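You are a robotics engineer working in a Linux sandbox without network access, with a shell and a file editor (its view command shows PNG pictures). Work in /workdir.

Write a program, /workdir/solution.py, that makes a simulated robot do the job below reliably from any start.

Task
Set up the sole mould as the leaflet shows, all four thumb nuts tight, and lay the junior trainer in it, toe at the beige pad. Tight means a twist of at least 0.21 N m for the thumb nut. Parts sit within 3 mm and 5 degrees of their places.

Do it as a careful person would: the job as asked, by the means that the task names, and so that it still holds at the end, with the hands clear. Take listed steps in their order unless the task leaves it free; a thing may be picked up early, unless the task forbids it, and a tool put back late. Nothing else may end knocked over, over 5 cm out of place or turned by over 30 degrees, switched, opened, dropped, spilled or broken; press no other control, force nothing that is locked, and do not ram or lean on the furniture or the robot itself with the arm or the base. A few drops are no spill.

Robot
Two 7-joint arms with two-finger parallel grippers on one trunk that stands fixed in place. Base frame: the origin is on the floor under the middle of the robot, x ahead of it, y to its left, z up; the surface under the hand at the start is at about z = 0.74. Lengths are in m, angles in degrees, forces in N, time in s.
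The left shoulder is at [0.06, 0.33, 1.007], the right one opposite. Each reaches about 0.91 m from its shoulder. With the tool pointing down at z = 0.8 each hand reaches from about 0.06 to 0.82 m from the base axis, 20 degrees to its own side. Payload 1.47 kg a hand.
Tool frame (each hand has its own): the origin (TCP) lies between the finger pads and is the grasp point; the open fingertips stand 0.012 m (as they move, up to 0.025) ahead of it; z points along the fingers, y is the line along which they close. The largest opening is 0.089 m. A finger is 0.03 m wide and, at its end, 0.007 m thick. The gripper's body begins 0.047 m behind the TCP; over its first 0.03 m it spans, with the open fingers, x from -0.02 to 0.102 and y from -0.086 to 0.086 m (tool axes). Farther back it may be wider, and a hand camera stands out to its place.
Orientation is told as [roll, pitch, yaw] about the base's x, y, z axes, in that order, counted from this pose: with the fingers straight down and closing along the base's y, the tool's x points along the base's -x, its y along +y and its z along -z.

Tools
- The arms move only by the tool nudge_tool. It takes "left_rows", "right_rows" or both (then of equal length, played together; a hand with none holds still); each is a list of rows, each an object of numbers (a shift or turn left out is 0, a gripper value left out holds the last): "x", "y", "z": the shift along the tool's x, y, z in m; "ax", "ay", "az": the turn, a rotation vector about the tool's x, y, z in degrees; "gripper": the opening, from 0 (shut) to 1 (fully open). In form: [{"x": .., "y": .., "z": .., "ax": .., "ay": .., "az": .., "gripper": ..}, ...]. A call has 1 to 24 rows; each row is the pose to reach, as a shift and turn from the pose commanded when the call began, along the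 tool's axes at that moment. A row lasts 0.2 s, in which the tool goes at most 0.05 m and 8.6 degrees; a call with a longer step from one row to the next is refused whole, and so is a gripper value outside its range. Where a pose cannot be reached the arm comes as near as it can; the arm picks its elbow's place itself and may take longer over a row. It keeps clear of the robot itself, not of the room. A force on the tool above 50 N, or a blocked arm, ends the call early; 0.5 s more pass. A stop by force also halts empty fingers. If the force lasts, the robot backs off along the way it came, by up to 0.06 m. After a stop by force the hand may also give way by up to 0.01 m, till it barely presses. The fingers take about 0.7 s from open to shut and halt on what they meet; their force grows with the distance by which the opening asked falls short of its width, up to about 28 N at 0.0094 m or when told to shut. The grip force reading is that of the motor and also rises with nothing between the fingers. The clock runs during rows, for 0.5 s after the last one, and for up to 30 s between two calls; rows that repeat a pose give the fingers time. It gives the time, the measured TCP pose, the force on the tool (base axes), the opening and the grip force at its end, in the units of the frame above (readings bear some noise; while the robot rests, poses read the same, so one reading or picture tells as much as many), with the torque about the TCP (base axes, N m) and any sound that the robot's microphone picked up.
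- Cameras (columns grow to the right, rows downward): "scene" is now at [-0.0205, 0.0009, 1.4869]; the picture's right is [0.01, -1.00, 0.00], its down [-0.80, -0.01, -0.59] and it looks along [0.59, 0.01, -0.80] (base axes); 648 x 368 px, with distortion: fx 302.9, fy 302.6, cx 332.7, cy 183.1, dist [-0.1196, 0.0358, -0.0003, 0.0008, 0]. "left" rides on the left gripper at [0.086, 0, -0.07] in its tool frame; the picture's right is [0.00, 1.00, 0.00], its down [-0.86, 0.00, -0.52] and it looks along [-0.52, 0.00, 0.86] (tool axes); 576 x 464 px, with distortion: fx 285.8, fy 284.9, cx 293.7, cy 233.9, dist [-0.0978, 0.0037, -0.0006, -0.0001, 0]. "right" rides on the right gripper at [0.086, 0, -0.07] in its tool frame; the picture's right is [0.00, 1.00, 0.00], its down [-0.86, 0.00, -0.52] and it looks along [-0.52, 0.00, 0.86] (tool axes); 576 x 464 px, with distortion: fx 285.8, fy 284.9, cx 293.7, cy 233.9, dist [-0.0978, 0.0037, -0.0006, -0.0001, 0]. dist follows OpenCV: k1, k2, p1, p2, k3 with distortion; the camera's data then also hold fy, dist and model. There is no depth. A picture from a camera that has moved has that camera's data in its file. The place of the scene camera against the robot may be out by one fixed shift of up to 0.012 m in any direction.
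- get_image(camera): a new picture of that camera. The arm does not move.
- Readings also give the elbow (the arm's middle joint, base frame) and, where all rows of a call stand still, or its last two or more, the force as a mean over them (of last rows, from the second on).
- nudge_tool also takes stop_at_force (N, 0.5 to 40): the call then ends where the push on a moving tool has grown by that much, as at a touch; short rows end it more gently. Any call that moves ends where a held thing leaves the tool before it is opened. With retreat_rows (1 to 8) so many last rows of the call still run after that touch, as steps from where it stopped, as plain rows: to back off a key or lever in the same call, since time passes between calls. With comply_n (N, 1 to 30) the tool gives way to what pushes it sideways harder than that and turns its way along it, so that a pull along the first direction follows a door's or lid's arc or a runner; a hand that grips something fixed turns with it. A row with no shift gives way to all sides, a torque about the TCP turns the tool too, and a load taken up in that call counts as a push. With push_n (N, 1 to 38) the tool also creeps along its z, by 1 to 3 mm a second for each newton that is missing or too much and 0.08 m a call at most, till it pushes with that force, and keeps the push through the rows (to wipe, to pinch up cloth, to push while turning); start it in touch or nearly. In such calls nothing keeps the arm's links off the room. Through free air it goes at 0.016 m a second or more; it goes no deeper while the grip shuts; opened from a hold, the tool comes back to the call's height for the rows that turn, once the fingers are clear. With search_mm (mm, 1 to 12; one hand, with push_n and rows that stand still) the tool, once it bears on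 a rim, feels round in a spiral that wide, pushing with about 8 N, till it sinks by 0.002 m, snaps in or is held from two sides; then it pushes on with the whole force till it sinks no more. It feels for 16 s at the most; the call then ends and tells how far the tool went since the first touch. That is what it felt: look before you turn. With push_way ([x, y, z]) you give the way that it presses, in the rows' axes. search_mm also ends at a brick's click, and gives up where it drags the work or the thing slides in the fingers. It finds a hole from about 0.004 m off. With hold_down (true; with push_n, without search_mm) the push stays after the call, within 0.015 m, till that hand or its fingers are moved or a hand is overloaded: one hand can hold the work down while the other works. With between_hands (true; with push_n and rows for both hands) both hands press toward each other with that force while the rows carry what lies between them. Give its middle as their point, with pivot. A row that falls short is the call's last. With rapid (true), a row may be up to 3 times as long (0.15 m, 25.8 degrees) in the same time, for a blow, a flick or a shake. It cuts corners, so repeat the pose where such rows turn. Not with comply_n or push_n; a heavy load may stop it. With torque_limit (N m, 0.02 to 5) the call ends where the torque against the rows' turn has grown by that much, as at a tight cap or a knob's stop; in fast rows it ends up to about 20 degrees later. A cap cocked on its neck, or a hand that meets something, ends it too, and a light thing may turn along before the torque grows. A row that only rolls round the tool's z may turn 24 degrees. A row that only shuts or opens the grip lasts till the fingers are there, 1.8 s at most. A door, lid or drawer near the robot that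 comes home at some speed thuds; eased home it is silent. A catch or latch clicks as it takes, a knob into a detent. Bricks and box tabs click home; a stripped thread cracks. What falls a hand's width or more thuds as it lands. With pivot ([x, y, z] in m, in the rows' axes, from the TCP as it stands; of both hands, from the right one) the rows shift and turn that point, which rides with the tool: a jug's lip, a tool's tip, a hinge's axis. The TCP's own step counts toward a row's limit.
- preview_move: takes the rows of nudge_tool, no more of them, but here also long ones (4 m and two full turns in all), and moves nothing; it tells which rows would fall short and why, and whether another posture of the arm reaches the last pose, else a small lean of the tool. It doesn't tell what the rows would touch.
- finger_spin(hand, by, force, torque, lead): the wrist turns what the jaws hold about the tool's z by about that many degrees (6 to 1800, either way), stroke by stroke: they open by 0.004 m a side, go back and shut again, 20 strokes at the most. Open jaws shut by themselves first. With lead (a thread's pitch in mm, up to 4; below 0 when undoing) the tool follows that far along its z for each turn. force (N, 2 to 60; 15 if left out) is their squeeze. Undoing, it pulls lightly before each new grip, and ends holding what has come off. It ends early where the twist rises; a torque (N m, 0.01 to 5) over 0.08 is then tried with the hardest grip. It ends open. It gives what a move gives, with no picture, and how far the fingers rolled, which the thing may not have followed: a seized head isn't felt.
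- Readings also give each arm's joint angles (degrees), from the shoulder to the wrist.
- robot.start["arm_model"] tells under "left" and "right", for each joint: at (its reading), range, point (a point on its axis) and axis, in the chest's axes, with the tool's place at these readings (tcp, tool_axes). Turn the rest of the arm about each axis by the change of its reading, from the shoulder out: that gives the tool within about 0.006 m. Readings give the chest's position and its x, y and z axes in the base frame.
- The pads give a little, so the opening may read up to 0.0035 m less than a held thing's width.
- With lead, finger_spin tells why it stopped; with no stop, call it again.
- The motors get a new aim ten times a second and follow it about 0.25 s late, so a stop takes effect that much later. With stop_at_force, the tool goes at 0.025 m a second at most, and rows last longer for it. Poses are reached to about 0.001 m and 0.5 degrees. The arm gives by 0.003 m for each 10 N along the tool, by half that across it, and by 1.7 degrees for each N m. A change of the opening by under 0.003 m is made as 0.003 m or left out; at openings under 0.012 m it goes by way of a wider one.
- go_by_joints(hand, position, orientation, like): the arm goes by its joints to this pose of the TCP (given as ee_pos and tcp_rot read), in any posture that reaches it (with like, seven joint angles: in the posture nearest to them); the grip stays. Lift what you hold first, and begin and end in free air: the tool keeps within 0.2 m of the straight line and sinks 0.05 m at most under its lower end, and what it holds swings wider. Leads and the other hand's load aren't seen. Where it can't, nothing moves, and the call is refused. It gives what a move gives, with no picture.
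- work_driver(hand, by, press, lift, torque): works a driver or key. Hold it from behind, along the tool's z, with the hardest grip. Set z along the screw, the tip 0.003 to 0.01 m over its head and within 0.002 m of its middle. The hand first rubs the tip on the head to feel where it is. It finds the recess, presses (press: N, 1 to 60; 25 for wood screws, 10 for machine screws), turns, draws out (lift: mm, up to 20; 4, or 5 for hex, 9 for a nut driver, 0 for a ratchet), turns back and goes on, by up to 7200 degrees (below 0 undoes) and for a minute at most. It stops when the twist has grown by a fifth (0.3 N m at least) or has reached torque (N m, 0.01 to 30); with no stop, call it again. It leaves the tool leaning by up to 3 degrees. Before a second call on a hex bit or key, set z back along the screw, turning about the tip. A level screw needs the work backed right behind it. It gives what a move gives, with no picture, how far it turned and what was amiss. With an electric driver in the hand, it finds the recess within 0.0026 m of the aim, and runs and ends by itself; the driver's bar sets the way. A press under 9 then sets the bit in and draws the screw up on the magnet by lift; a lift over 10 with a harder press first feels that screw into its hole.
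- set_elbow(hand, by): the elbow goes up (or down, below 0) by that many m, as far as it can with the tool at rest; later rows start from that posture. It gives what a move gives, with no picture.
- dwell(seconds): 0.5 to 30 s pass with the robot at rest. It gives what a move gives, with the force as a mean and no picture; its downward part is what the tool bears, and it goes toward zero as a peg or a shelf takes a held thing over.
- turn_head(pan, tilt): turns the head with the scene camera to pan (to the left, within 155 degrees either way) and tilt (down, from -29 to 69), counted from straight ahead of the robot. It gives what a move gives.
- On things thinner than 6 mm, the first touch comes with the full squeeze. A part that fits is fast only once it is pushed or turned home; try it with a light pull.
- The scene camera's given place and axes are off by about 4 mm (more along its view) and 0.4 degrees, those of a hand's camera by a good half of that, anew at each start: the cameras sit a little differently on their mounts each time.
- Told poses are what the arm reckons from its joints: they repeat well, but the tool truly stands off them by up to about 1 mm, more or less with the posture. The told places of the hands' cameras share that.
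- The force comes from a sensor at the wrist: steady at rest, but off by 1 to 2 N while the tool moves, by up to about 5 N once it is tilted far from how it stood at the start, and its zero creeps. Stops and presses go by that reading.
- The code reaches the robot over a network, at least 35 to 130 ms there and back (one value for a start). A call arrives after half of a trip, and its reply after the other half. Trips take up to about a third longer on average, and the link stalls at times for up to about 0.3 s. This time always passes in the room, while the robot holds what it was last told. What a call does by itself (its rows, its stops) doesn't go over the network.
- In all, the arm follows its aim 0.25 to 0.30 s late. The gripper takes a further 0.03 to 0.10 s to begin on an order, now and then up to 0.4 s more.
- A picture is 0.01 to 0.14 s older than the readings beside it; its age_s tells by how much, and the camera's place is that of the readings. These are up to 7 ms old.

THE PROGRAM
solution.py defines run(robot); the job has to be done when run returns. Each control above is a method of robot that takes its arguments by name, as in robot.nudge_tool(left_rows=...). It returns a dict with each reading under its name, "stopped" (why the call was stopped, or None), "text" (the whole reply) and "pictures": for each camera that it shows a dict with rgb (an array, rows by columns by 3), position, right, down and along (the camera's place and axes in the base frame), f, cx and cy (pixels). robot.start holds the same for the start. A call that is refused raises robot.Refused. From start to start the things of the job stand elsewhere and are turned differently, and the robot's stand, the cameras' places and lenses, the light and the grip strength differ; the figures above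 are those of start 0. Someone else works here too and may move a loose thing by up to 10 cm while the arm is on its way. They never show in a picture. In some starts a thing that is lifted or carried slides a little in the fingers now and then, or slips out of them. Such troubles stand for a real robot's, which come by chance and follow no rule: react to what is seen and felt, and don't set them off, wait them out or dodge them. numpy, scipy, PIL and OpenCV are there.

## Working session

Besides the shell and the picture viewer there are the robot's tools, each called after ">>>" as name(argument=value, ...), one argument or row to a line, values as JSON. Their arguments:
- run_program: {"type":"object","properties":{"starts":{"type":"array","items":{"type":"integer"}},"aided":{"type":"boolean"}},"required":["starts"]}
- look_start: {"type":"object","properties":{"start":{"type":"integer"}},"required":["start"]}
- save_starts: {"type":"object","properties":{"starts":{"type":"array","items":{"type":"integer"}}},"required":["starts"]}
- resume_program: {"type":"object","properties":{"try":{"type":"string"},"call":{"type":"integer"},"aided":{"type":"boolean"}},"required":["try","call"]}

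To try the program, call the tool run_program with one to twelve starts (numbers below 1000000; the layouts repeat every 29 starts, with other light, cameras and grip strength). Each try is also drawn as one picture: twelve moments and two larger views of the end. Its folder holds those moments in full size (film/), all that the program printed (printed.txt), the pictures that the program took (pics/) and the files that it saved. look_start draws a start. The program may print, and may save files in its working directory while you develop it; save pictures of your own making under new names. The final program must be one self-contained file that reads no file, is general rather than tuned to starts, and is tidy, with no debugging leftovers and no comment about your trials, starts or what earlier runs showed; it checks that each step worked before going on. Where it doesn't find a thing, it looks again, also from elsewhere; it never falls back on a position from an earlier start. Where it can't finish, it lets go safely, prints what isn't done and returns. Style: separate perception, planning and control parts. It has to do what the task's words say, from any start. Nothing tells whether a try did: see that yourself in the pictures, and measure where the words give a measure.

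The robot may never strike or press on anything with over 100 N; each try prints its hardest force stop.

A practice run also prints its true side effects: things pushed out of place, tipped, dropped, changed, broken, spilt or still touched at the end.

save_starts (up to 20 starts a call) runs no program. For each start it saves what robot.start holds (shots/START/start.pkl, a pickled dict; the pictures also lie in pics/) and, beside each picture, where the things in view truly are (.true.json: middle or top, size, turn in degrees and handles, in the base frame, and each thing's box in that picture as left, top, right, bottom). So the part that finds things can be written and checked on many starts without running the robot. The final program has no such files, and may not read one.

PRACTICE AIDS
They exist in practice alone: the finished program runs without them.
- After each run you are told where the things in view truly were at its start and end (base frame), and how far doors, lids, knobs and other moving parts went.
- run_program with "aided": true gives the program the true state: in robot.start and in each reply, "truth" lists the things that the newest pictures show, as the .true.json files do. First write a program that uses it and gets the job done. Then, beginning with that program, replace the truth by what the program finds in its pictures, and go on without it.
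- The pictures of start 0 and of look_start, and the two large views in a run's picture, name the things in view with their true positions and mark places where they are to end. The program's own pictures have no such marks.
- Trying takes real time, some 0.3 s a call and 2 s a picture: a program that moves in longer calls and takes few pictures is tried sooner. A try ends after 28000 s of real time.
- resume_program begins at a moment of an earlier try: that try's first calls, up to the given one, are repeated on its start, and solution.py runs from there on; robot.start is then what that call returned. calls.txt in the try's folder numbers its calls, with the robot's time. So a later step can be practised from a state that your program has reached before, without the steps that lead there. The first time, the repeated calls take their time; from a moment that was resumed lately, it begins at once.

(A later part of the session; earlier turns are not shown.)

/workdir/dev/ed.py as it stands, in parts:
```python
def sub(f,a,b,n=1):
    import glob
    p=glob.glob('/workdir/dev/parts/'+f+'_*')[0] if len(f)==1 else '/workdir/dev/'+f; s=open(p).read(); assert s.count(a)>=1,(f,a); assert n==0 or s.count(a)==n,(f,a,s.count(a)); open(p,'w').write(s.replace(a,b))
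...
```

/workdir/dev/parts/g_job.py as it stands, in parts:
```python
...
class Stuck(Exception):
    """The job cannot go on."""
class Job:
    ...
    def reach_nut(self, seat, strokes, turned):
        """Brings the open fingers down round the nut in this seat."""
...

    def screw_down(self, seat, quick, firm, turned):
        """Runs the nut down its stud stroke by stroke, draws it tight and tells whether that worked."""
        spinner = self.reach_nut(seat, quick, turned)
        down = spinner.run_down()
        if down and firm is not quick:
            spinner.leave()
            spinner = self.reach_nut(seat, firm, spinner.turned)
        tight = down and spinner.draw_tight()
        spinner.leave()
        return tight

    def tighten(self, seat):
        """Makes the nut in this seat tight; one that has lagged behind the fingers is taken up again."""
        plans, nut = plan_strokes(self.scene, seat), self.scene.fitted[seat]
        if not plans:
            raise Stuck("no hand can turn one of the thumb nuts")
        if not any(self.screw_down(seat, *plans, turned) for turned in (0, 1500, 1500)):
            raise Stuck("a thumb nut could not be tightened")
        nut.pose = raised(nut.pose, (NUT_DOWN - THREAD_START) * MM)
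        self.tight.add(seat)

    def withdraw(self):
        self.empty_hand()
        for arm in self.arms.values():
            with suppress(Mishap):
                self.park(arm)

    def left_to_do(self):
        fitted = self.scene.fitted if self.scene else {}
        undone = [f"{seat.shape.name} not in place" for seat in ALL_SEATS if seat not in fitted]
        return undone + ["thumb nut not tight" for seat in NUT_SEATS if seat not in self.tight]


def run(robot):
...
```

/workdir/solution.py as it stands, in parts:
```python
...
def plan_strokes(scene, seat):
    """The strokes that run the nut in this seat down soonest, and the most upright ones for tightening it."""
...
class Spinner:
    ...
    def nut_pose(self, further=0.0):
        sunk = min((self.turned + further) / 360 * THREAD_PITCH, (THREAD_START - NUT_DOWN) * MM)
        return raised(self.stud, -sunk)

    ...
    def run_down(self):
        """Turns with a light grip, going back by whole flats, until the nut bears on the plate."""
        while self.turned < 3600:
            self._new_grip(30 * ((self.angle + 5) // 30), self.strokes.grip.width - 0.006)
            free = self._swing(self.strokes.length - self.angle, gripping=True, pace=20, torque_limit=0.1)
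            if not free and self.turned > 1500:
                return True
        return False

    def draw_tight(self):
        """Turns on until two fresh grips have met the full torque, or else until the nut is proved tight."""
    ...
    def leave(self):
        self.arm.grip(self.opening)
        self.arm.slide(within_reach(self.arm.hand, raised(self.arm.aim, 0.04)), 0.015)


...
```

```bash
cd /workdir; cp dev/solution_good_037.py solution.py; cat runs/040_start242/printed.txt | cut -c1-160
```

```text
NUT [0.701 0.073] left 0 270 True
G by  270 turned   94 pos [0.6 0.8] est [2.  1.7] F [-1.2 -2.2 -1.4] stopped in row 7 (left hand): the torque grew by t
G by  266 turned   95 pos [0.1 1.5] est [2.  1.7] F [-3.3 -0.4 -0.1] stopped in row 2 (left hand): the torque grew by t
G by  265 turned   98 pos [0.8 0. ] est [2.  1.7] F [-1.  -1.8 -1.2] stopped in row 2 (left hand): the torque grew by t
G by  262 turned   98 pos [0.4 1.1] est [2.  1.7] F [-1.7 -1.5 -1.4] stopped in row 2 (left hand): the torque grew by t
G by  262 turned  100 pos [0.4 0.9] est [2.  1.7] F [-2.5 -1.  -0.5] stopped in row 2 (left hand): the torque grew by t
G by  260 turned  108 pos [0.5 0.9] est [2.  1.7] F [-2.6  0.6 -1.3] stopped in row 2 (left hand): the torque grew by t
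G by  252 turned  123 pos [ 0.3 -0.1] est [2.  1.7] F [-0.7 -1.8 -1.4] stopped in row 3 (left hand): the torque grew by t
G by  267 turned  125 pos [ 0.7 -0.2] est [2.  1.7] F [-1.5 -1.7 -1.3] stopped in row 2 (left hand): the torque grew by t
G by  265 turned  125 pos [0.3 0.8] est [2.  1.7] F [-0.9 -2.4 -1.3] stopped in row 2 (left hand): the torque grew by t
G by  265 turned  126 pos [0.1 1.2] est [2.  1.7] F [-2.8 -1.5 -1.4] stopped in row 2 (left hand): the torque grew by t
G by  265 turned  127 pos [ 0.9 -0.4] est [2.  1.7] F [-1.3 -2.8 -0.8] stopped in row 2 (left hand): the torque grew by t
G by  264 turned  131 pos [0. 2.] est [2.  1.7] F [-2.9 -1.   0.2] stopped in row 2 (left hand): the torque grew by t
G by  259 turned  133 pos [ 1.3 -2.1] est [2.  1.7] F [ 0.9 -1.9 -1.2] stopped in row 2 (left hand): the torque grew by t
G by  257 turned  156 pos [0.7 3.1] est [2.  1.7] F [-1.7  0.8 -1. ] stopped in row 3 (left hand): the torque grew by t
G by  265 turned  156 pos [0.9 0. ] est [2.  1.7] F [-2.2 -1.2 -1.2] stopped in row 2 (left hand): the torque grew by t
G by  264 turned  156 pos [0.5 0.1] est [2.  1.7] F [-1.8 -1.2 -1.3] stopped in row 2 (left hand): the torque grew by t
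G by  264 turned  158 pos [0.7 0.3] est [2.  1.7] F [-1.  -2.6 -1.4] stopped in row 2 (left hand): the torque grew by t
G by  262 turned  159 pos [0.3 1.2] est [2.  1.7] F [-1.6 -1.  -1.5] stopped in row 2 (left hand): the torque grew by t
G by  261 turned  161 pos [0.4 0.5] est [2.  1.7] F [-3.2 -0.2 -0.7] stopped in row 2 (left hand): the torque grew by t
G by  259 turned  164 pos [ 0.7 -0.1] est [2.  1.7] F [-0.6 -1.8 -1.1] stopped in row 2 (left hand): the torque grew by t
G by  256 turned  173 pos [0.4 1.1] est [2.  1.7] F [-2.8 -1.5 -0.8] stopped in row 2 (left hand): the torque grew by t
G by  247 turned  180 pos [ 0.3 -0.5] est [2.  1.7] F [-0.9 -0.3 -1.2] stopped in row 2 (left hand): the torque grew by t
G by  271 turned  198 pos [0.4 1.1] est [2.  1.7] F [-3.   0.9  0.6] stopped in row 3 (left hand): the torque grew by t
G by  252 turned  199 pos [ 0.7 -0.6] est [2.  1.7] F [ 0.5 -1.8 -1.4] stopped in row 2 (left hand): the torque grew by t
G by  252 turned  201 pos [0.5 0.9] est [2.  1.7] F [-2.6 -1.  -1. ] stopped in row 2 (left hand): the torque grew by t
G by  250 turned  201 pos [0.2 1.9] est [2.  1.7] F [-2.3  0.6 -0.4] stopped in row 2 (left hand): the torque grew by t
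G by  249 turned  213 pos [ 0.3 -0.9] est [2.  1.7] F [-0.9 -0.4 -1.2] stopped in row 3 (left hand): the torque grew by t
G by  268 turned  216 pos [0.8 0.4] est [2.  1.7] F [-3.  -0.1 -1.3] stopped in row 2 (left hand): the torque grew by t
G by  264 turned  232 pos [0.4 0.9] est [2.  1.7] F [-2.6  0.  -1.3] stopped in row 3 (left hand): the torque grew by t
G by  249 turned  263 pos [0.6 1.2] est [2.  1.7] F [-3.   1.9 -1. ] stopped in row 3 (left hand): the torque grew by t
G by  248 turned  263 pos [0.5 0.2] est [2.  1.7] F [-1.9  0.  -1.2] stopped in row 2 (left hand): the torque grew by t
G by  248 turned  264 pos [ 0.8 -0.4] est [2.  1.7] F [-1.6 -1.3 -1.2] stopped in row 2 (left hand): the torque grew by t
G by  246 turned  266 pos [0.3 1.6] est [2.  1.7] F [-1.8 -0.9 -1.4] stopped in row 2 (left hand): the torque grew by t
G by  274 turned  266 pos [0.6 0.5] est [2.  1.7] F [-3.5 -0.7 -0.1] stopped in row 2 (left hand): the torque grew by t
G by  274 turned  271 pos [0.8 0. ] est [2.  1.7] F [-4.2 -0.4 -0.8] stopped in row 2 (left hand): the torque grew by t
G by  269 turned  289 pos [ 0.6 -0.7] est [2.  1.7] F [-1.9 -0.5 -1.2] stopped in row 2 (left hand): the torque grew by t
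G by  252 turned  290 pos [ 0.6 -0. ] est [2.  1.7] F [-0.2 -2.3 -1.2] stopped in row 2 (left hand): the torque grew by t
G by  251 turned  290 pos [0.3 2.1] est [2.  1.7] F [-1.6 -0.9 -1.2] stopped in row 2 (left hand): the torque grew by t
G by  250 turned  292 pos [ 0.4 -0.1] est [2.  1.7] F [-2.4 -1.1 -1.3] stopped in row 2 (left hand): the torque grew by t
G by  249 turned  293 pos [0.4 1. ] est [2.  1.7] F [-1.6 -1.3 -1. ] stopped in row 2 (left hand): the torque grew by t
G by  248 turned  294 pos [0.3 1.5] est [2.  1.7] F [-2.8 -0.8 -0.3] stopped in row 2 (left hand): the torque grew by t
G by  247 turned  296 pos [0.5 0.2] est [2.  1.7] F [-1.4 -2.2 -1.2] stopped in row 2 (left hand): the torque grew by t
G by  275 turned  299 pos [0.4 0.7] est [2.  1.7] F [-1.3 -1.3 -1.3] stopped in row 2 (left hand): the torque grew by t
G by  272 turned  305 pos [0.4 0.7] est [2.  1.7] F [-3.2  0.  -0.3] stopped in row 2 (left hand): the torque grew by t
G by  266 turned  307 pos [0.8 0.1] est [2.  1.7] F [-2.4 -1.  -1.3] stopped in row 2 (left hand): the torque grew by t
G by  264 turned  324 pos [0.4 1.2] est [2.  1.7] F [-2.5 -0.3 -1.2] stopped in row 3 (left hand): the torque grew by t
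G by  247 turned  325 pos [ 0.6 -0.6] est [2.  1.7] F [-1.5 -1.  -1.2] stopped in row 2 (left hand): the torque grew by t
G by  246 turned  326 pos [0.6 0.3] est [2.  1.7] F [-0.8 -2.8 -1.1] stopped in row 2 (left hand): the torque grew by t
G by  275 turned  331 pos [0.8 0.4] est [2.  1.7] F [-2.2 -0.7 -0.5] stopped in row 2 (left hand): the torque grew by t
G by  270 turned  333 pos [0.5 0.4] est [2.  1.7] F [-2.5 -1.5 -1.3] stopped in row 2 (left hand): the torque grew by t
G by  268 turned  338 pos [ 1.1 -0.4] est [2.  1.7] F [-1.6 -2.1 -1.1] stopped in row 2 (left hand): the torque grew by t
G by  263 turned  339 pos [0.3 0.8] est [2.  1.7] F [-2.1 -0.8 -1.1] stopped in row 2 (left hand): the torque grew by t
G by  262 turned  357 pos [0.4 1. ] est [2.  1.7] F [-2.3  1.2 -0.4] stopped in row 3 (left hand): the torque grew by t
G by  274 turned  358 pos [ 1.2 -0.3] est [2.  1.7] F [-2.9 -0.5 -0.9] stopped in row 2 (left hand): the torque grew by t
G by  273 turned  362 pos [ 1.1 -0.1] est [2.  1.7] F [-1.7 -1.2 -1.3] stopped in row 2 (left hand): the torque grew by t
G by  269 turned  363 pos [0.6 0.5] est [2.  1.7] F [-2.4 -0.8 -1.5] stopped in row 2 (left hand): the torque grew by t
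G by  268 turned  367 pos [ 1.1 -0.2] est [2.  1.7] F [-3.2 -0.1  1.1] stopped in row 2 (left hand): the torque grew by t
G by  264 turned  370 pos [-0.   1.9] est [2.  1.7] F [-4.4  0.1 -0.1] stopped in row 2 (left hand): the torque grew by t
G by  261 turned  388 pos [ 0.5 -1.6] est [2.  1.7] F [-1.3 -1.3 -1.2] stopped in row 3 (left hand): the torque grew by t
G by  274 turned  392 pos [0.7 0.4] est [2.  1.7] F [-2.4 -0.5 -1. ] stopped in row 2 (left hand): the torque grew by t
G by  269 turned  393 pos [ 0.7 -0.1] est [2.  1.7] F [-1.8 -1.3 -1.3] stopped in row 2 (left hand): the torque grew by t
G by  268 turned  394 pos [0.5 0.4] est [2.  1.7] F [-1.4 -2.2 -1.3] stopped in row 2 (left hand): the torque grew by t
G by  267 turned  415 pos [0.5 0.6] est [2.  1.7] F [-1.4 -0.4 -1.3] stopped in row 2 (left hand): the torque grew by t
G by  246 turned  417 pos [0.6 0.3] est [2.  1.7] F [-1.8 -0.8 -1.5] stopped in row 2 (left hand): the torque grew by t
G by  275 turned  417 pos [ 1.1 -0. ] est [2.  1.7] F [-0.4 -3.  -1. ] stopped in row 2 (left hand): the torque grew by t
G by  274 turned  419 pos [0.6 0.5] est [2.  1.7] F [-1.2 -1.8 -1.2] stopped in row 2 (left hand): the torque grew by t
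G by  272 turned  421 pos [0.8 0.1] est [2.  1.7] F [-1.8 -0.6 -1.3] stopped in row 2 (left hand): the torque grew by t
G by  270 turned  425 pos [ 1.1 -0.2] est [2.  1.7] F [-4.5  0.2 -0.8] stopped in row 2 (left hand): the torque grew by t
G by  267 turned  428 pos [0.6 0.5] est [2.  1.7] F [-2.9 -0.4 -1.3] stopped in row 2 (left hand): the torque grew by t
G by  263 turned  444 pos [ 0.5 -0. ] est [2.  1.7] F [-3.9 -0.4  0.8] stopped in row 3 (left hand): the torque grew by t
G by  247 turned  445 pos [ 0.6 -0.3] est [2.  1.7] F [-1.6 -1.5 -1.4] stopped in row 2 (left hand): the torque grew by t
G by  246 turned  446 pos [0.4 1.7] est [2.  1.7] F [-2.9 -1.2  1.5] stopped in row 2 (left hand): the torque grew by t
G by  275 turned  448 pos [ 0.9 -0.1] est [2.  1.7] F [-1.4 -1.1 -1.3] stopped in row 2 (left hand): the torque grew by t
G by  273 turned  450 pos [0.8 0.1] est [2.  1.7] F [-1.4 -1.  -1.3] stopped in row 2 (left hand): the torque grew by t
G by  272 turned  458 pos [ 0.9 -0.3] est [2.  1.7] F [-2.3 -1.2 -1.3] stopped in row 2 (left hand): the torque grew by t
G by  264 turned  475 pos [ 0.5 -1.1] est [2.  1.7] F [-1.2 -0.9 -1.5] stopped in row 3 (left hand): the torque grew by t
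G by  247 turned  475 pos [0.2 1.4] est [2.  1.7] F [-2.5 -0.8 -1. ] stopped in row 2 (left hand): the torque grew by t
G by  246 turned  477 pos [0.4 0.5] est [2.  1.7] F [-3.1 -1.   0.2] stopped in row 2 (left hand): the torque grew by t
G by  275 turned  478 pos [0.6 0.5] est [2.  1.7] F [-2.1 -1.1 -1.4] stopped in row 2 (left hand): the torque grew by t
G by  274 turned  482 pos [0.7 0.3] est [2.  1.7] F [-2.5 -1.4 -1.1] stopped in row 2 (left hand): the torque grew by t
G by  270 turned  483 pos [0.5 0.6] est [2.  1.7] F [-4.8 -1.   1.7] stopped in row 2 (left hand): the torque grew by t
G by  269 turned  484 pos [ 1.  -0.5] est [2.  1.7] F [-1.7 -1.4 -1.3] stopped in row 2 (left hand): the torque grew by t
G by  268 turned  488 pos [0.6 0.1] est [2.  1.7] F [-3.1 -0.9 -1.5] stopped in row 2 (left hand): the torque grew by t
G by  264 turned  503 pos [0.5 0.1] est [2.  1.7] F [-0.8 -1.5 -1.6] stopped in row 3 (left hand): the torque grew by t
G by  249 turned  505 pos [0.6 0.2] est [2.  1.7] F [-2.4 -0.5 -1.1] stopped in row 2 (left hand): the torque grew by t
G by  247 turned  506 pos [0.3 1.2] est [2.  1.7] F [-2.3 -0.6 -1.1] stopped in row 2 (left hand): the torque grew by t
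G by  245 turned  534 pos [0.5 0.9] est [2.  1.7] F [-2.3  1.3  0.9] stopped in row 3 (left hand): the torque grew by t
G by  248 turned  536 pos [ 0.8 -0.4] est [2.  1.7] F [-0.6 -2.2 -1.4] stopped in row 2 (left hand): the torque grew by t
G by  246 turned  553 pos [0.4 1.7] est [2.  1.7] F [-1.3  0.8 -1.5] stopped in row 2 (left hand): the torque grew by t
G by  259 turned  554 pos [ 0.7 -0.3] est [2.  1.7] F [-2.3 -0.7 -1.3] stopped in row 2 (left hand): the torque grew by t
G by  258 turned  555 pos [0.6 0.7] est [2.  1.7] F [-2.1 -1.2 -1.2] stopped in row 2 (left hand): the torque grew by t
G by  257 turned  559 pos [0.5 0.1] est [2.  1.7] F [-0.8 -2.9 -1. ] stopped in row 2 (left hand): the torque grew by t
G by  253 turned  586 pos [0.7 2.2] est [2.  1.7] F [-1.9  0.5 -0.5] stopped in row 2 (left hand): the torque grew by t
G by  256 turned  587 pos [0.6 0.1] est [2.  1.7] F [-2.6 -0.2 -1.4] stopped in row 2 (left hand): the torque grew by t
G by  255 turned  589 pos [0.4 1.1] est [2.  1.7] F [-1.9 -0.6 -1.4] stopped in row 2 (left hand): the torque grew by t
G by  253 turned  591 pos [ 0.7 -0.7] est [2.  1.7] F [ 0.5 -2.9 -1.4] stopped in row 2 (left hand): the torque grew by t
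G by  251 turned  599 pos [0.4 1. ] est [2.  1.7] F [-1.8 -0.6 -1.2] stopped in row 2 (left hand): the torque grew by t
G by  273 turned  601 pos [0.6 0.3] est [2.  1.7] F [-3.2  0.   0.7] stopped in row 2 (left hand): the torque grew by t
G by  271 turned  602 pos [ 0.9 -0. ] est [2.  1.7] F [-1.7 -1.3 -1.2] stopped in row 2 (left hand): the torque grew by t
G by  270 turned  602 pos [0.4 1.2] est [2.  1.7] F [-2.1 -1.2 -0.8] stopped in row 2 (left hand): the torque grew by t
G by  270 turned  603 pos [0.5 0.3] est [2.  1.7] F [-2.3 -0.9 -1. ] stopped in row 2 (left hand): the torque grew by t
G by  269 turned  604 pos [0.8 0.4] est [2.  1.7] F [-1.2 -1.5 -0.7] stopped in row 2 (left hand): the torque grew by t
G by  268 turned  605 pos [0.7 0.3] est [2.  1.7] F [-1.7 -2.1 -0.1] stopped in row 2 (left hand): the torque grew by t
G by  267 turned  606 pos [0.5 0.7] est [2.  1.7] F [-2.4 -0.1  0.9] stopped in row 2 (left hand): the torque grew by t
G by  266 turned  609 pos [0.4 0.7] est [2.  1.7] F [-3.3  0.1 -1.3] stopped in row 2 (left hand): the torque grew by t
G by  263 turned  613 pos [0.5 0.3] est [2.  1.7] F [-2.4  1.1  0. ] stopped in row 2 (left hand): the torque grew by t
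G by  259 turned  615 pos [ 0.7 -0.1] est [2.  1.7] F [-1.8  0.2 -0.5] stopped in row 2 (left hand): the torque grew by t
G by  257 turned  625 pos [ 0.9 -1.3] est [2.  1.7] F [-2.2 -0.7 -0.9] stopped in row 2 (left hand): the torque grew by t
G by  247 turned  637 pos [0.4 0.8] est [2.  1.7] F [-1.6  0.4 -1.1] stopped in row 3 (left hand): the torque grew by t
G by  265 turned  637 pos [0.6 0.8] est [2.  1.7] F [-3.  -0.6 -1. ] stopped in row 2 (left hand): the torque grew by t
G by  265 turned  638 pos [ 0.8 -0.1] est [2.  1.7] F [ 0.3 -1.9 -1.2] stopped in row 2 (left hand): the torque grew by t
G by  264 turned  639 pos [0.8 0.3] est [2.  1.7] F [-2.4 -1.1  0.4] stopped in row 2 (left hand): the torque grew by t
G by  263 turned  639 pos [0.2 1.5] est [2.  1.7] F [-0.9 -1.8 -1.3] stopped in row 2 (left hand): the torque grew by t
G by  264 turned  640 pos [0.5 0.2] est [2.  1.7] F [-1.6 -1.3 -1.5] stopped in row 2 (left hand): the torque grew by t
G by  262 turned  643 pos [0.3 1. ] est [2.  1.7] F [-2.3 -1.2 -0.8] stopped in row 2 (left hand): the torque grew by t
G by  259 turned  644 pos [0.6 0.6] est [2.  1.7] F [-2.8 -1.  -0.2] stopped in row 2 (left hand): the torque grew by t
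G by  259 turned  647 pos [ 0.8 -0.2] est [2.  1.7] F [-0.5 -2.4 -1.4] stopped in row 2 (left hand): the torque grew by t
G by  256 turned  648 pos [0.5 0.6] est [2.  1.7] F [ 0.3 -3.1 -1.3] stopped in row 2 (left hand): the torque grew by t
G by  254 turned  661 pos [0.1 1.3] est [2.  1.7] F [-1.9 -0.4 -1.3] stopped in row 3 (left hand): the torque grew by t
G by  272 turned  662 pos [ 1.2 -0.5] est [2.  1.7] F [-3.3 -0.8  0.8] stopped in row 2 (left hand): the torque grew by t
G by  270 turned  664 pos [0.2 0.8] est [2.  1.7] F [-2.9 -1.8 -1.6] stopped in row 2 (left hand): the torque grew by t
G by  268 turned  667 pos [ 1.3 -0.8] est [2.  1.7] F [-1.  -2.6 -1.4] stopped in row 2 (left hand): the torque grew by t
G by  265 turned  669 pos [0.6 0.2] est [2.  1.7] F [-1.6 -1.4 -1.2] stopped in row 2 (left hand): the torque grew by t
G by  263 turned  676 pos [0.5 0.4] est [2.  1.7] F [-2.4  0.4 -1.2] stopped in row 2 (left hand): the torque grew by t
< truncated lines 127-169 >
...pped in row 3 (left hand): the torque grew by t
G by  246 turned 1019 pos [ 0.5 -0.3] est [2.  1.7] F [-1.3 -2.3 -0.9] stopped in row 2 (left hand): the torque grew by t
G by  274 turned 1020 pos [0.8 0.2] est [2.  1.7] F [-1.3 -2.1 -1.4] stopped in row 2 (left hand): the torque grew by t
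G by  273 turned 1044 pos [0.5 0.7] est [2.  1.7] F [-2.4 -0.8 -1.4] stopped in row 3 (left hand): the torque grew by t
G by  249 turned 1044 pos [0.5 0.2] est [2.  1.7] F [ 0.2 -2.2 -1.3] stopped in row 2 (left hand): the torque grew by t
G by  249 turned 1047 pos [ 0.7 -0.5] est [2.  1.7] F [ 0.3 -3.2 -1.3] stopped in row 2 (left hand): the torque grew by t
G by  246 turned 1048 pos [0.2 1.6] est [2.  1.7] F [-1.  -3.4 -0.5] stopped in row 2 (left hand): the torque grew by t
G by  245 turned 1074 pos [0.8 1.6] est [2.  1.7] F [-2.2 -0.3  0.9] stopped in row 3 (left hand): the torque grew by t
G by  249 turned 1079 pos [0.4 0.6] est [2.  1.7] F [-1.2 -1.2 -1. ] stopped in row 2 (left hand): the torque grew by t
G by  275 turned 1106 pos [0.4 0.4] est [2.  1.7] F [-2.5 -0.9 -1.2] stopped in row 3 (left hand): the torque grew by t
G by  248 turned 1109 pos [ 0.8 -2.2] est [2.  1.7] F [ 0.8 -4.3 -1.3] stopped in row 2 (left hand): the torque grew by t
G by  274 turned 1120 pos [0.3 1. ] est [2.  1.7] F [-1.6 -2.2 -1.4] stopped in row 3 (left hand): the torque grew by t
G by  263 turned 1122 pos [0.9 0.3] est [2.  1.7] F [-1.8 -2.1 -1.3] stopped in row 2 (left hand): the torque grew by t
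G by  262 turned 1123 pos [0.3 1. ] est [2.  1.7] F [-1.4 -1.8 -1.2] stopped in row 2 (left hand): the torque grew by t
G by  260 turned 1123 pos [0.6 0.3] est [2.  1.7] F [-1.5 -1.9 -0.9] stopped in row 2 (left hand): the torque grew by t
G by  260 turned 1126 pos [ 0.9 -0.2] est [2.  1.7] F [ 0.  -2.4 -1.3] stopped in row 2 (left hand): the torque grew by t
G by  257 turned 1127 pos [0.2 1. ] est [2.  1.7] F [-1.2 -1.9 -1.3] stopped in row 2 (left hand): the torque grew by t
G by  256 turned 1130 pos [0.7 0.2] est [2.  1.7] F [ 0.8 -2.8 -1.3] stopped in row 2 (left hand): the torque grew by t
G by  254 turned 1149 pos [0.4 0.9] est [2.  1.7] F [-0.9 -1.3 -1.1] stopped in row 3 (left hand): the torque grew by t
G by  265 turned 1152 pos [0.6 0.3] est [2.  1.7] F [-1.6 -1.7 -1.3] stopped in row 2 (left hand): the torque grew by t
G by  262 turned 1171 pos [0.3 1.5] est [2.  1.7] F [-2.6  0.1 -0.5] stopped in row 3 (left hand): the torque grew by t
G by  273 turned 1172 pos [ 1.2 -0.5] est [2.  1.7] F [-1.9 -1.4 -1. ] stopped in row 2 (left hand): the torque grew by t
G by  272 turned 1174 pos [0.8 0.2] est [2.  1.7] F [-3.8 -0.4 -0.3] stopped in row 2 (left hand): the torque grew by t
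G by  269 turned 1178 pos [ 0.9 -0.1] est [2.  1.7] F [-0.3 -1.8 -1.2] stopped in row 2 (left hand): the torque grew by t
G by  265 turned 1200 pos [0.3 0.8] est [2.  1.7] F [-1.5 -1.4 -1.1] stopped in row 3 (left hand): the torque grew by t
G by  273 turned 1201 pos [ 1.4 -0.3] est [2.  1.7] F [-2.7 -1.5 -1. ] stopped in row 2 (left hand): the torque grew by t
G by  272 turned 1205 pos [0.7 0.4] est [2.  1.7] F [-2.4 -0.6 -1.4] stopped in row 2 (left hand): the torque grew by t
G by  268 turned 1240 pos [ 0.4 -0.3] est [2.  1.7] F [-1.7  0.8 -1.3] stopped in row 4 (left hand): the torque grew by t
G by  263 turned 1241 pos [ 0.9 -0.4] est [2.  1.7] F [ 0.  -2.9 -1.2] stopped in row 2 (left hand): the torque grew by t
G by  262 turned 1242 pos [0.3 0.7] est [2.  1.7] F [-0.2 -2.6 -1.2] stopped in row 2 (left hand): the torque grew by t
G by  262 turned 1243 pos [ 0.8 -0.5] est [2.  1.7] F [-1.1 -1.8 -0.9] stopped in row 2 (left hand): the torque grew by t
G by  260 turned 1243 pos [0.5 1.2] est [2.  1.7] F [-1.6 -1.2 -0.9] stopped in row 2 (left hand): the torque grew by t
G by  260 turned 1245 pos [0.5 0.5] est [2.  1.7] F [-2.7 -0.8 -1. ] stopped in row 2 (left hand): the torque grew by t
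G by  259 turned 1245 pos [0.5 0.7] est [2.  1.7] F [-3.4 -0.8  1.1] stopped in row 2 (left hand): the torque grew by t
G by  258 turned 1250 pos [0.4 0.9] est [2.  1.7] F [-2.1 -1.4 -0.9] stopped in row 2 (left hand): the torque grew by t
G by  254 turned 1254 pos [ 0.6 -0.1] est [2.  1.7] F [-1.2 -0.9 -1. ] stopped in row 2 (left hand): the torque grew by t
G by  250 turned 1259 pos [0.5 0.2] est [2.  1.7] F [ 0.3 -1.9 -1.2] stopped in row 2 (left hand): the torque grew by t
G by  275 turned 1261 pos [0.3 0.8] est [2.  1.7] F [-3.1 -1.3 -0.5] stopped in row 2 (left hand): the torque grew by t
G by  273 turned 1262 pos [0.5 0.4] est [2.  1.7] F [-3.  -1.1 -1. ] stopped in row 2 (left hand): the torque grew by t
G by  272 turned 1263 pos [ 1. -0.] est [2.  1.7] F [-1.8 -0.7  0.6] stopped in row 2 (left hand): the torque grew by t
G by  271 turned 1264 pos [0.9 0.1] est [2.  1.7] F [-2.1 -1.3 -1. ] stopped in row 2 (left hand): the torque grew by t
G by  270 turned 1266 pos [0.4 0.3] est [2.  1.7] F [-2.1 -1.2 -1.1] stopped in row 2 (left hand): the torque grew by t
G by  268 turned 1271 pos [ 0.6 -0. ] est [2.  1.7] F [-1.3 -1.7 -0.7] stopped in row 2 (left hand): the torque grew by t
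G by  262 turned 1273 pos [0.3 1.2] est [2.  1.7] F [-1.2 -1.8  0.4] stopped in row 2 (left hand): the torque grew by t
G by  261 turned 1275 pos [0.3 1.3] est [2.  1.7] F [-0.8 -1.8 -1.2] stopped in row 2 (left hand): the torque grew by t
G by  258 turned 1280 pos [ 0.8 -1. ] est [2.  1.7] F [-1.8 -1.9 -0.5] stopped in row 2 (left hand): the torque grew by t
G by  254 turned 1290 pos [0.3 1.8] est [2.  1.7] F [-2.6  0.4  0.1] stopped in row 2 (left hand): the torque grew by t
G by  274 turned 1298 pos [ 1.4 -1.2] est [2.  1.7] F [-4.2 -0.9  1.3] stopped in row 2 (left hand): the torque grew by t
G by  266 turned 1299 pos [0.7 0.4] est [2.  1.7] F [-1.1 -1.9 -1.2] stopped in row 2 (left hand): the torque grew by t
G by  266 turned 1301 pos [0.5 0.7] est [2.  1.7] F [-1.3 -0.9 -1.4] stopped in row 2 (left hand): the torque grew by t
G by  263 turned 1302 pos [ 1.  -0.6] est [2.  1.7] F [ 0.4 -3.4 -1.2] stopped in row 2 (left hand): the torque grew by t
G by  263 turned 1305 pos [0.2 1.6] est [2.  1.7] F [-1.5 -0.5 -0.9] stopped in row 2 (left hand): the torque grew by t
G by  259 turned 1328 pos [ 0.4 -0.7] est [2.  1.7] F [-0.5 -0.6 -1.1] stopped in row 3 (left hand): the torque grew by t
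G by  266 turned 1338 pos [0.4 1. ] est [2.  1.7] F [-1.2 -1.3 -1.2] stopped in row 2 (left hand): the torque grew by t
G by  257 turned 1338 pos [ 0.9 -0.2] est [2.  1.7] F [-0.5 -2.6 -1.3] stopped in row 2 (left hand): the torque grew by t
G by  256 turned 1340 pos [0.3 1.1] est [2.  1.7] F [-0.6 -1.8 -1. ] stopped in row 2 (left hand): the torque grew by t
G by  255 turned 1340 pos [0.5 0.8] est [2.  1.7] F [-0.6 -2.3 -1.1] stopped in row 2 (left hand): the torque grew by t
G by  255 turned 1341 pos [0.3 0.8] est [2.  1.7] F [-1.6 -1.5 -1.1] stopped in row 2 (left hand): the torque grew by t
G by  254 turned 1343 pos [0.5 0.7] est [2.  1.7] F [-2.1 -1.4  1.3] stopped in row 2 (left hand): the torque grew by t
G by  251 turned 1365 pos [0.6 1.3] est [2.  1.7] F [-0.9 -0.2 -1.2] stopped in row 3 (left hand): the torque grew by t
G by  259 turned 1365 pos [ 0.7 -0.1] est [2.  1.7] F [ 0.  -2.6 -1.3] stopped in row 1 (left hand): the torque grew by t
G by  259 turned 1365 pos [0.3 0.7] est [2.  1.7] F [-2.3 -1.5 -1.4] stopped in row 2 (left hand): the torque grew by t
G by  260 turned 1366 pos [0.4 0.5] est [2.  1.7] F [-0.9 -2.  -1. ] stopped in row 2 (left hand): the torque grew by t
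G by  258 turned 1367 pos [0.4 1. ] est [2.  1.7] F [-2.8 -1.3  1.1] stopped in row 2 (left hand): the torque grew by t
G by  257 turned 1369 pos [0.2 1. ] est [2.  1.7] F [-2.3 -1.5 -1.2] stopped in row 2 (left hand): the torque grew by t
G by  255 turned 1372 pos [0.4 0.9] est [2.  1.7] F [-2.3 -1.1 -1.2] stopped in row 2 (left hand): the torque grew by t
G by  253 turned 1374 pos [ 0.9 -1.1] est [2.  1.7] F [ 0.5 -3.6 -1.2] stopped in row 2 (left hand): the torque grew by t
G by  250 turned 1383 pos [0.4 2.1] est [2.  1.7] F [-2.9  0.7  0.7] stopped in row 2 (left hand): the torque grew by t
G by  271 turned 1384 pos [ 1.1 -0.5] est [2.  1.7] F [-2.7 -1.8  0.3] stopped in row 2 (left hand): the torque grew by t
G by  270 turned 1385 pos [ 1.2 -0.3] est [2.  1.7] F [-0.8 -3.  -1.3] stopped in row 2 (left hand): the torque grew by t
G by  269 turned 1386 pos [-0.   1.3] est [2.  1.7] F [-1.5 -1.3 -1.1] stopped in row 2 (left hand): the torque grew by t
G by  268 turned 1389 pos [1. 0.] est [2.  1.7] F [-2.1 -1.8  0.7] stopped in row 2 (left hand): the torque grew by t
G by  266 turned 1389 pos [0.3 0.9] est [2.  1.7] F [-2.  -2.1 -1. ] stopped in row 2 (left hand): the torque grew by t
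G by  265 turned 1393 pos [ 0.8 -0.2] est [2.  1.7] F [-1.1 -2.8 -0.9] stopped in row 2 (left hand): the torque grew by t
G by  262 turned 1396 pos [ 0.7 -0.2] est [2.  1.7] F [ 0.5 -2.  -1.1] stopped in row 2 (left hand): the torque grew by t
G by  258 turned 1405 pos [0.4 0.8] est [2.  1.7] F [-2.2 -0.4 -1. ] stopped in row 2 (left hand): the torque grew by t
G by  250 turned 1411 pos [ 0.4 -0.8] est [2.  1.7] F [ 0.6 -3.1 -1.2] stopped in row 2 (left hand): the torque grew by t
G by  274 turned 1411 pos [0.5 0.6] est [2.  1.7] F [-0.6 -1.5 -0.6] stopped in row 2 (left hand): the torque grew by t
G by  274 turned 1412 pos [0.2 1.4] est [2.  1.7] F [-1.8 -0.9 -1.2] stopped in row 2 (left hand): the torque grew by t
G by  273 turned 1413 pos [ 1.  -0.4] est [2.  1.7] F [-3.  -1.  -0.6] stopped in row 2 (left hand): the torque grew by t
G by  272 turned 1418 pos [0.5 0.6] est [2.  1.7] F [-1.3 -1.7 -0.6] stopped in row 2 (left hand): the torque grew by t
G by  268 turned 1418 pos [ 1.1 -0.5] est [2.  1.7] F [-0.6 -2.6 -1. ] stopped in row 2 (left hand): the torque grew by t
G by  267 turned 1420 pos [0.6 0.4] est [2.  1.7] F [-0.7 -2.6 -1.1] stopped in row 2 (left hand): the torque grew by t
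G by  265 turned 1423 pos [0.3 0.8] est [2.  1.7] F [-2.9 -1.1 -0.3] stopped in row 2 (left hand): the torque grew by t
G by  262 turned 1441 pos [ 0.6 -0.1] est [2.  1.7] F [-1.5 -0.1 -0.9] stopped in row 3 (left hand): the torque grew by t
G by  274 turned 1442 pos [ 1.6 -0.9] est [2.  1.7] F [-2.2 -1.8 -0.9] stopped in row 2 (left hand): the torque grew by t
G by  273 turned 1454 pos [0.5 0.7] est [2.  1.7] F [-2.3 -0.7 -0.8] stopped in row 3 (left hand): the torque grew by t
G by  261 turned 1475 pos [0.3 1.2] est [2.  1.7] F [-0.7 -0.5 -0.9] stopped in row 3 (left hand): the torque grew by t
G by  271 turned 1482 pos [ 1.1 -0.6] est [2.  1.7] F [-2.1 -1.1 -0.5] stopped in row 2 (left hand): the torque grew by t
G by  264 turned 1483 pos [ 0.9 -0.2] est [2.  1.7] F [-0.9 -2.1 -1. ] stopped in row 2 (left hand): the torque grew by t
G by  262 turned 1484 pos [0.5 0.5] est [2.  1.7] F [-2.  -1.3 -0.6] stopped in row 2 (left hand): the torque grew by t
G by  261 turned 1485 pos [0.3 1. ] est [2.  1.7] F [-0.4 -2.2 -1.2] stopped in row 2 (left hand): the torque grew by t
G by  260 turned 1485 pos [0.5 0.2] est [2.  1.7] F [-1.7 -1.7 -0.8] stopped in row 2 (left hand): the torque grew by t
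G by  260 turned 1487 pos [0.4 0.8] est [2.  1.7] F [-2.6 -0.3 -0.7] stopped in row 2 (left hand): the torque grew by t
G by  258 turned 1490 pos [ 0.7 -0.2] est [2.  1.7] F [-0.2 -2.3 -1.2] stopped in row 2 (left hand): the torque grew by t
G by  255 turned 1515 pos [0.6 2.6] est [2.  1.7] F [-3.   0.3 -0.1] stopped in row 3 (left hand): the torque grew by t
G by   61 turned 1576 pos [2.5 1.2] est [2.  1.7] F [-0.1 -1.6 -1.1] 
G by   61 turned 1587 pos [ 1.  -0.8] est [2.  1.7] F [-1.4 -1.6 -1.2] stopped in row 5 (left hand): the torque grew by t
G by   61 turned 1600 pos [ 0.9 -0.3] est [2.  1.7] F [-2.1 -1.2  1.8] stopped in row 6 (left hand): the torque grew by t
tight True
NUT [0.407 0.14 ] left 0 270 True
G by  270 turned  270 pos [0.1 0.4] est [2.  1.7] F [-4.7 -3.   0. ] 
- by -270 turned  270 pos [2.  1.2] est [1.3 1.2] F [ 0.1 -1.1 -0.9] 
G by  270 turned  540 pos [-0.2  0.5] est [1.3 1.2] F [-4.8 -3.   0.4] 
- by -270 turned  540 pos [1.  0.6] est [0.7 0.9] F [-0.2 -1.6 -1.2] 
G by  270 turned  810 pos [-0.4  0.4] est [0.7 0.9] F [-3.9 -1.7  0. ] 
- by -270 turned  810 pos [0.7 0.3] est [0.3 0.7] F [-0.3 -1.3 -1.1] 
G by  270 turned 1080 pos [0.  0.4] est [0.3 0.7] F [-0.4 -1.6 -1. ] 
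- by -270 turned 1080 pos [0.2 0.3] est [0.2 0.6] F [-0.4 -1.2 -1.2] 
G by  270 turned 1350 pos [0.2 0.6] est [0.2 0.6] F [ 0.1 -1.3 -1.1] 
- by -270 turned 1350 pos [0.2 1.1] est [0.1 0.6] F [-0.3 -1.3 -1.1] 
G by  270 turned 1620 pos [0.2 0.4] est [0.1 0.6] F [ 0.  -1.  -1.1] 
- by -270 turned 1620 pos [0.4 0.4] est [0.1 0.5] F [-0.3 -1.2 -1.1] 
G by  270 turned 1890 pos [0.  0.6] est [0.1 0.5] F [-0.2 -1.6 -1. ] 
- by -270 turned 1890 pos [0.4 0.3] est [0.  0.5] F [-0.2 -1.5 -1.1] 
G by  270 turned 2160 pos [-0.3  0.6] est [0.  0.5] F [-0.3 -1.1 -1. ] stopped in row 14 (left hand): the torque grew by 
- by -270 turned 2160 pos [-0.1  1.1] est [0.  0.5] F [-0.4 -1.2 -1. ] 
G by   61 turned 2178 pos [-0.1  0.7] est [0.  0.5] F [ 0.  -0.5 -0.9] stopped in row 8 (left hand): the torque grew by t
G by   61 turned 2213 pos [0.1 1. ] est [0.  0.5] F [-0.9 -1.  -0.8] stopped in row 14 (left hand): the torque grew by 
tight True
NUT [0.407 0.08 ] left 0 270 True
G by  270 turned  270 pos [-0.4  0.2] est [2.  1.7] F [-4.  -4.3  0. ] 
- by -270 turned  270 pos [0.7 1.9] est [1.1 1.1] F [-0.2 -1.  -1.1] 
G by  270 turned  540 pos [-0.5  0.7] est [1.1 1.1] F [-2.9 -3.3 -0.8] 
- by -270 turned  540 pos [0.1 0.7] est [0.5 1. ] F [-0.7 -1.  -0.9] 
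G by  270 turned  810 pos [-0.4  0.6] est [0.5 1. ] F [-3.2 -2.9 -0.7] 
- by -270 turned  810 pos [0.5 1.6] est [0.2 0.8] F [-0.4 -0.9 -1.1] 
G by  270 turned 1080 pos [0.1 0.6] est [0.2 0.8] F [-0.7 -1.  -1. ] 
- by -270 turned 1080 pos [0.2 0.9] est [0.2 0.7] F [-0.4 -1.1 -1.2] 
G by  270 turned 1350 pos [-0.1  0.6] est [0.2 0.7] F [-2.9 -0.4 -0.4] 
- by -270 turned 1350 pos [0.3 1.2] est [0.1 0.7] F [-0.4 -1.1 -1.1] 
G by  270 turned 1620 pos [-0.1  0.6] est [0.1 0.7] F [-0.6 -0.8 -1.1] 
- by -270 turned 1620 pos [-0.2  0.4] est [-0.   0.6] F [-0.7 -0.8 -1.4] 
G by  270 turned 1890 pos [0.2 0.6] est [-0.   0.6] F [ 0.3 -1.6 -1.2] 
- by -270 turned 1890 pos [0.3 0.3] est [0.  0.6] F [-0.7 -1.1 -1.2] 
G by  270 turned 2160 pos [0.3 0.5] est [0.  0.6] F [-0.6 -1.1 -1.1] 
- by -270 turned 2160 pos [0.3 0.8] est [0.1 0.6] F [-0.9 -1.3 -0.9] 
G by  270 turned 2208 pos [0.2 0.7] est [0.1 0.6] F [-0.3 -1.  -1.1] stopped in row 4 (left hand): the torque grew by t
G by   61 turned 2269 pos [0.2 0.4] est [0.1 0.6] F [-0.7 -1.4 -1.4] 
G by   61 turned 2287 pos [0.2 1.2] est [0.1 0.6] F [-0.8 -0.6 -1.1] stopped in row 8 (left hand): the torque grew by t
G by   61 turned 2348 pos [-0.2  0.7] est [0.1 0.6] F [-0.6 -1.3 -1.2] 
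G by   61 turned 2349 pos [0.1 0.4] est [0.1 0.6] F [-2.2  0.3  3. ] stopped in row 2 (left hand): the torque grew by t
tight True
```

```bash
cd /workdir/dev; python3 - <<'E'
from ed import *
sub('f','''        while self.turned < 3600:
''','''        for _ in range(int(3000 / self.strokes.length) + 5):
''')
s=open('parts/g_job.py').read()
i=s.index('    def screw_down(self'); j=s.index('    def withdraw(self')
s=s[:i]+'''    def tighten(self, seat):
        """Runs the nut down its stud stroke by stroke and draws it tight; if it has lagged, takes it up again."""
        plans = plan_strokes(self.scene, seat)
        if not plans:
            raise Stuck("no hand can turn one of the thumb nuts")
        (quick, firm), turned = plans, 0.0
        for _ in range(3):
            spinner = self.reach_nut(seat, quick, turned)
            down = spinner.run_down()
            self.scene.fitted[seat].pose = spinner.nut_pose()
            if down and firm is not quick:
                spinner.leave()
                spinner = self.reach_nut(seat, firm, spinner.turned)
            if down and spinner.draw_tight():
                self.tight.add(seat)
            spinner.leave()
            if seat in self.tight:
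                return
            turned = spinner.turned
        raise Stuck("a thumb nut could not be tightened")

'''+s[j:]
open('parts/g_job.py','w').write(s)
E
python3 build.py final; python3 mock.py 2>&1 | tail -3; python3 lint.py | tail -4; diff solution_good_037.py ../solution.py; awk 'length>120' ../solution.py | wc -l
```

```text
unused numpy 15
unused local edges_from aloft
unused local edges_from aloft
2217
1700,1701c1700,1701
<     def follow(self, poses, opening=None, **options):
<         """Plays the poses as rows and tells whether the tool got to the last."""
---
>     def follow(self, poses, opening=None, free=True, **options):
>         """Plays the poses as rows and tells whether the tool got to the last; a free tool's miss trims the aim."""
1709c1709
<             self.aim = blend(batch[-1], self.pose, 0.3 / max(1, distance / 0.002))
---
>             self.aim = blend(batch[-1], self.pose, 0.3 * free / max(1, distance / 0.002))
1731c1731
<         self.follow([self.aim], opening)
---
>         self.follow([self.aim], opening, free=False)
1864c1864
<                                rapid=bool(pace > 8), **options)
---
>                                free=not gripping, rapid=bool(pace > 8), **options)
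1893c1893
<         while self.turned < 3600:
---
>         for _ in range(int(3000 / self.strokes.length) + 5):
1895,1896c1895,1898
<             free = self._swing(self.strokes.length - self.angle, gripping=True, pace=20, torque_limit=0.1)
<             if not free and self.turned > 1500:
---
>             if self._swing(self.strokes.length - self.angle, gripping=True, pace=20, torque_limit=0.1):
>                 drawn = (self.arm.pose - self.arm.aim)[:3, 3] * (1, 1, 0)       # by the nut, toward its axis
>                 self.stud = shifted(self.stud, 0.4 * drawn)
>             elif self.turned > 1500:
2172c2174
<         """Runs the nut down its stud stroke by stroke and draws it tight."""
---
>         """Runs the nut down its stud stroke by stroke and draws it tight; if it has lagged, takes it up again."""
2176,2180c2178,2187
<         quick, firm = plans
<         spinner = self.reach_nut(seat, quick, 0.0)
<         down = spinner.run_down()
<         self.scene.fitted[seat].pose = spinner.nut_pose()
<         if down and firm is not quick:
---
>         (quick, firm), turned = plans, 0.0
>         for _ in range(3):
>             spinner = self.reach_nut(seat, quick, turned)
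>             down = spinner.run_down()
>             self.scene.fitted[seat].pose = spinner.nut_pose()
>             if down and firm is not quick:
>                 spinner.leave()
>                 spinner = self.reach_nut(seat, firm, spinner.turned)
>             if down and spinner.draw_tight():
>                 self.tight.add(seat)
2182,2187c2189,2192
<             spinner = self.reach_nut(seat, firm, spinner.turned)
<         if down and spinner.draw_tight():
<             self.tight.add(seat)
<         spinner.leave()
<         if seat not in self.tight:
<             raise Stuck("a thumb nut could not be tightened")
---
>             if seat in self.tight:
>                 return
>             turned = spinner.turned
>         raise Stuck("a thumb nut could not be tightened")
0
```

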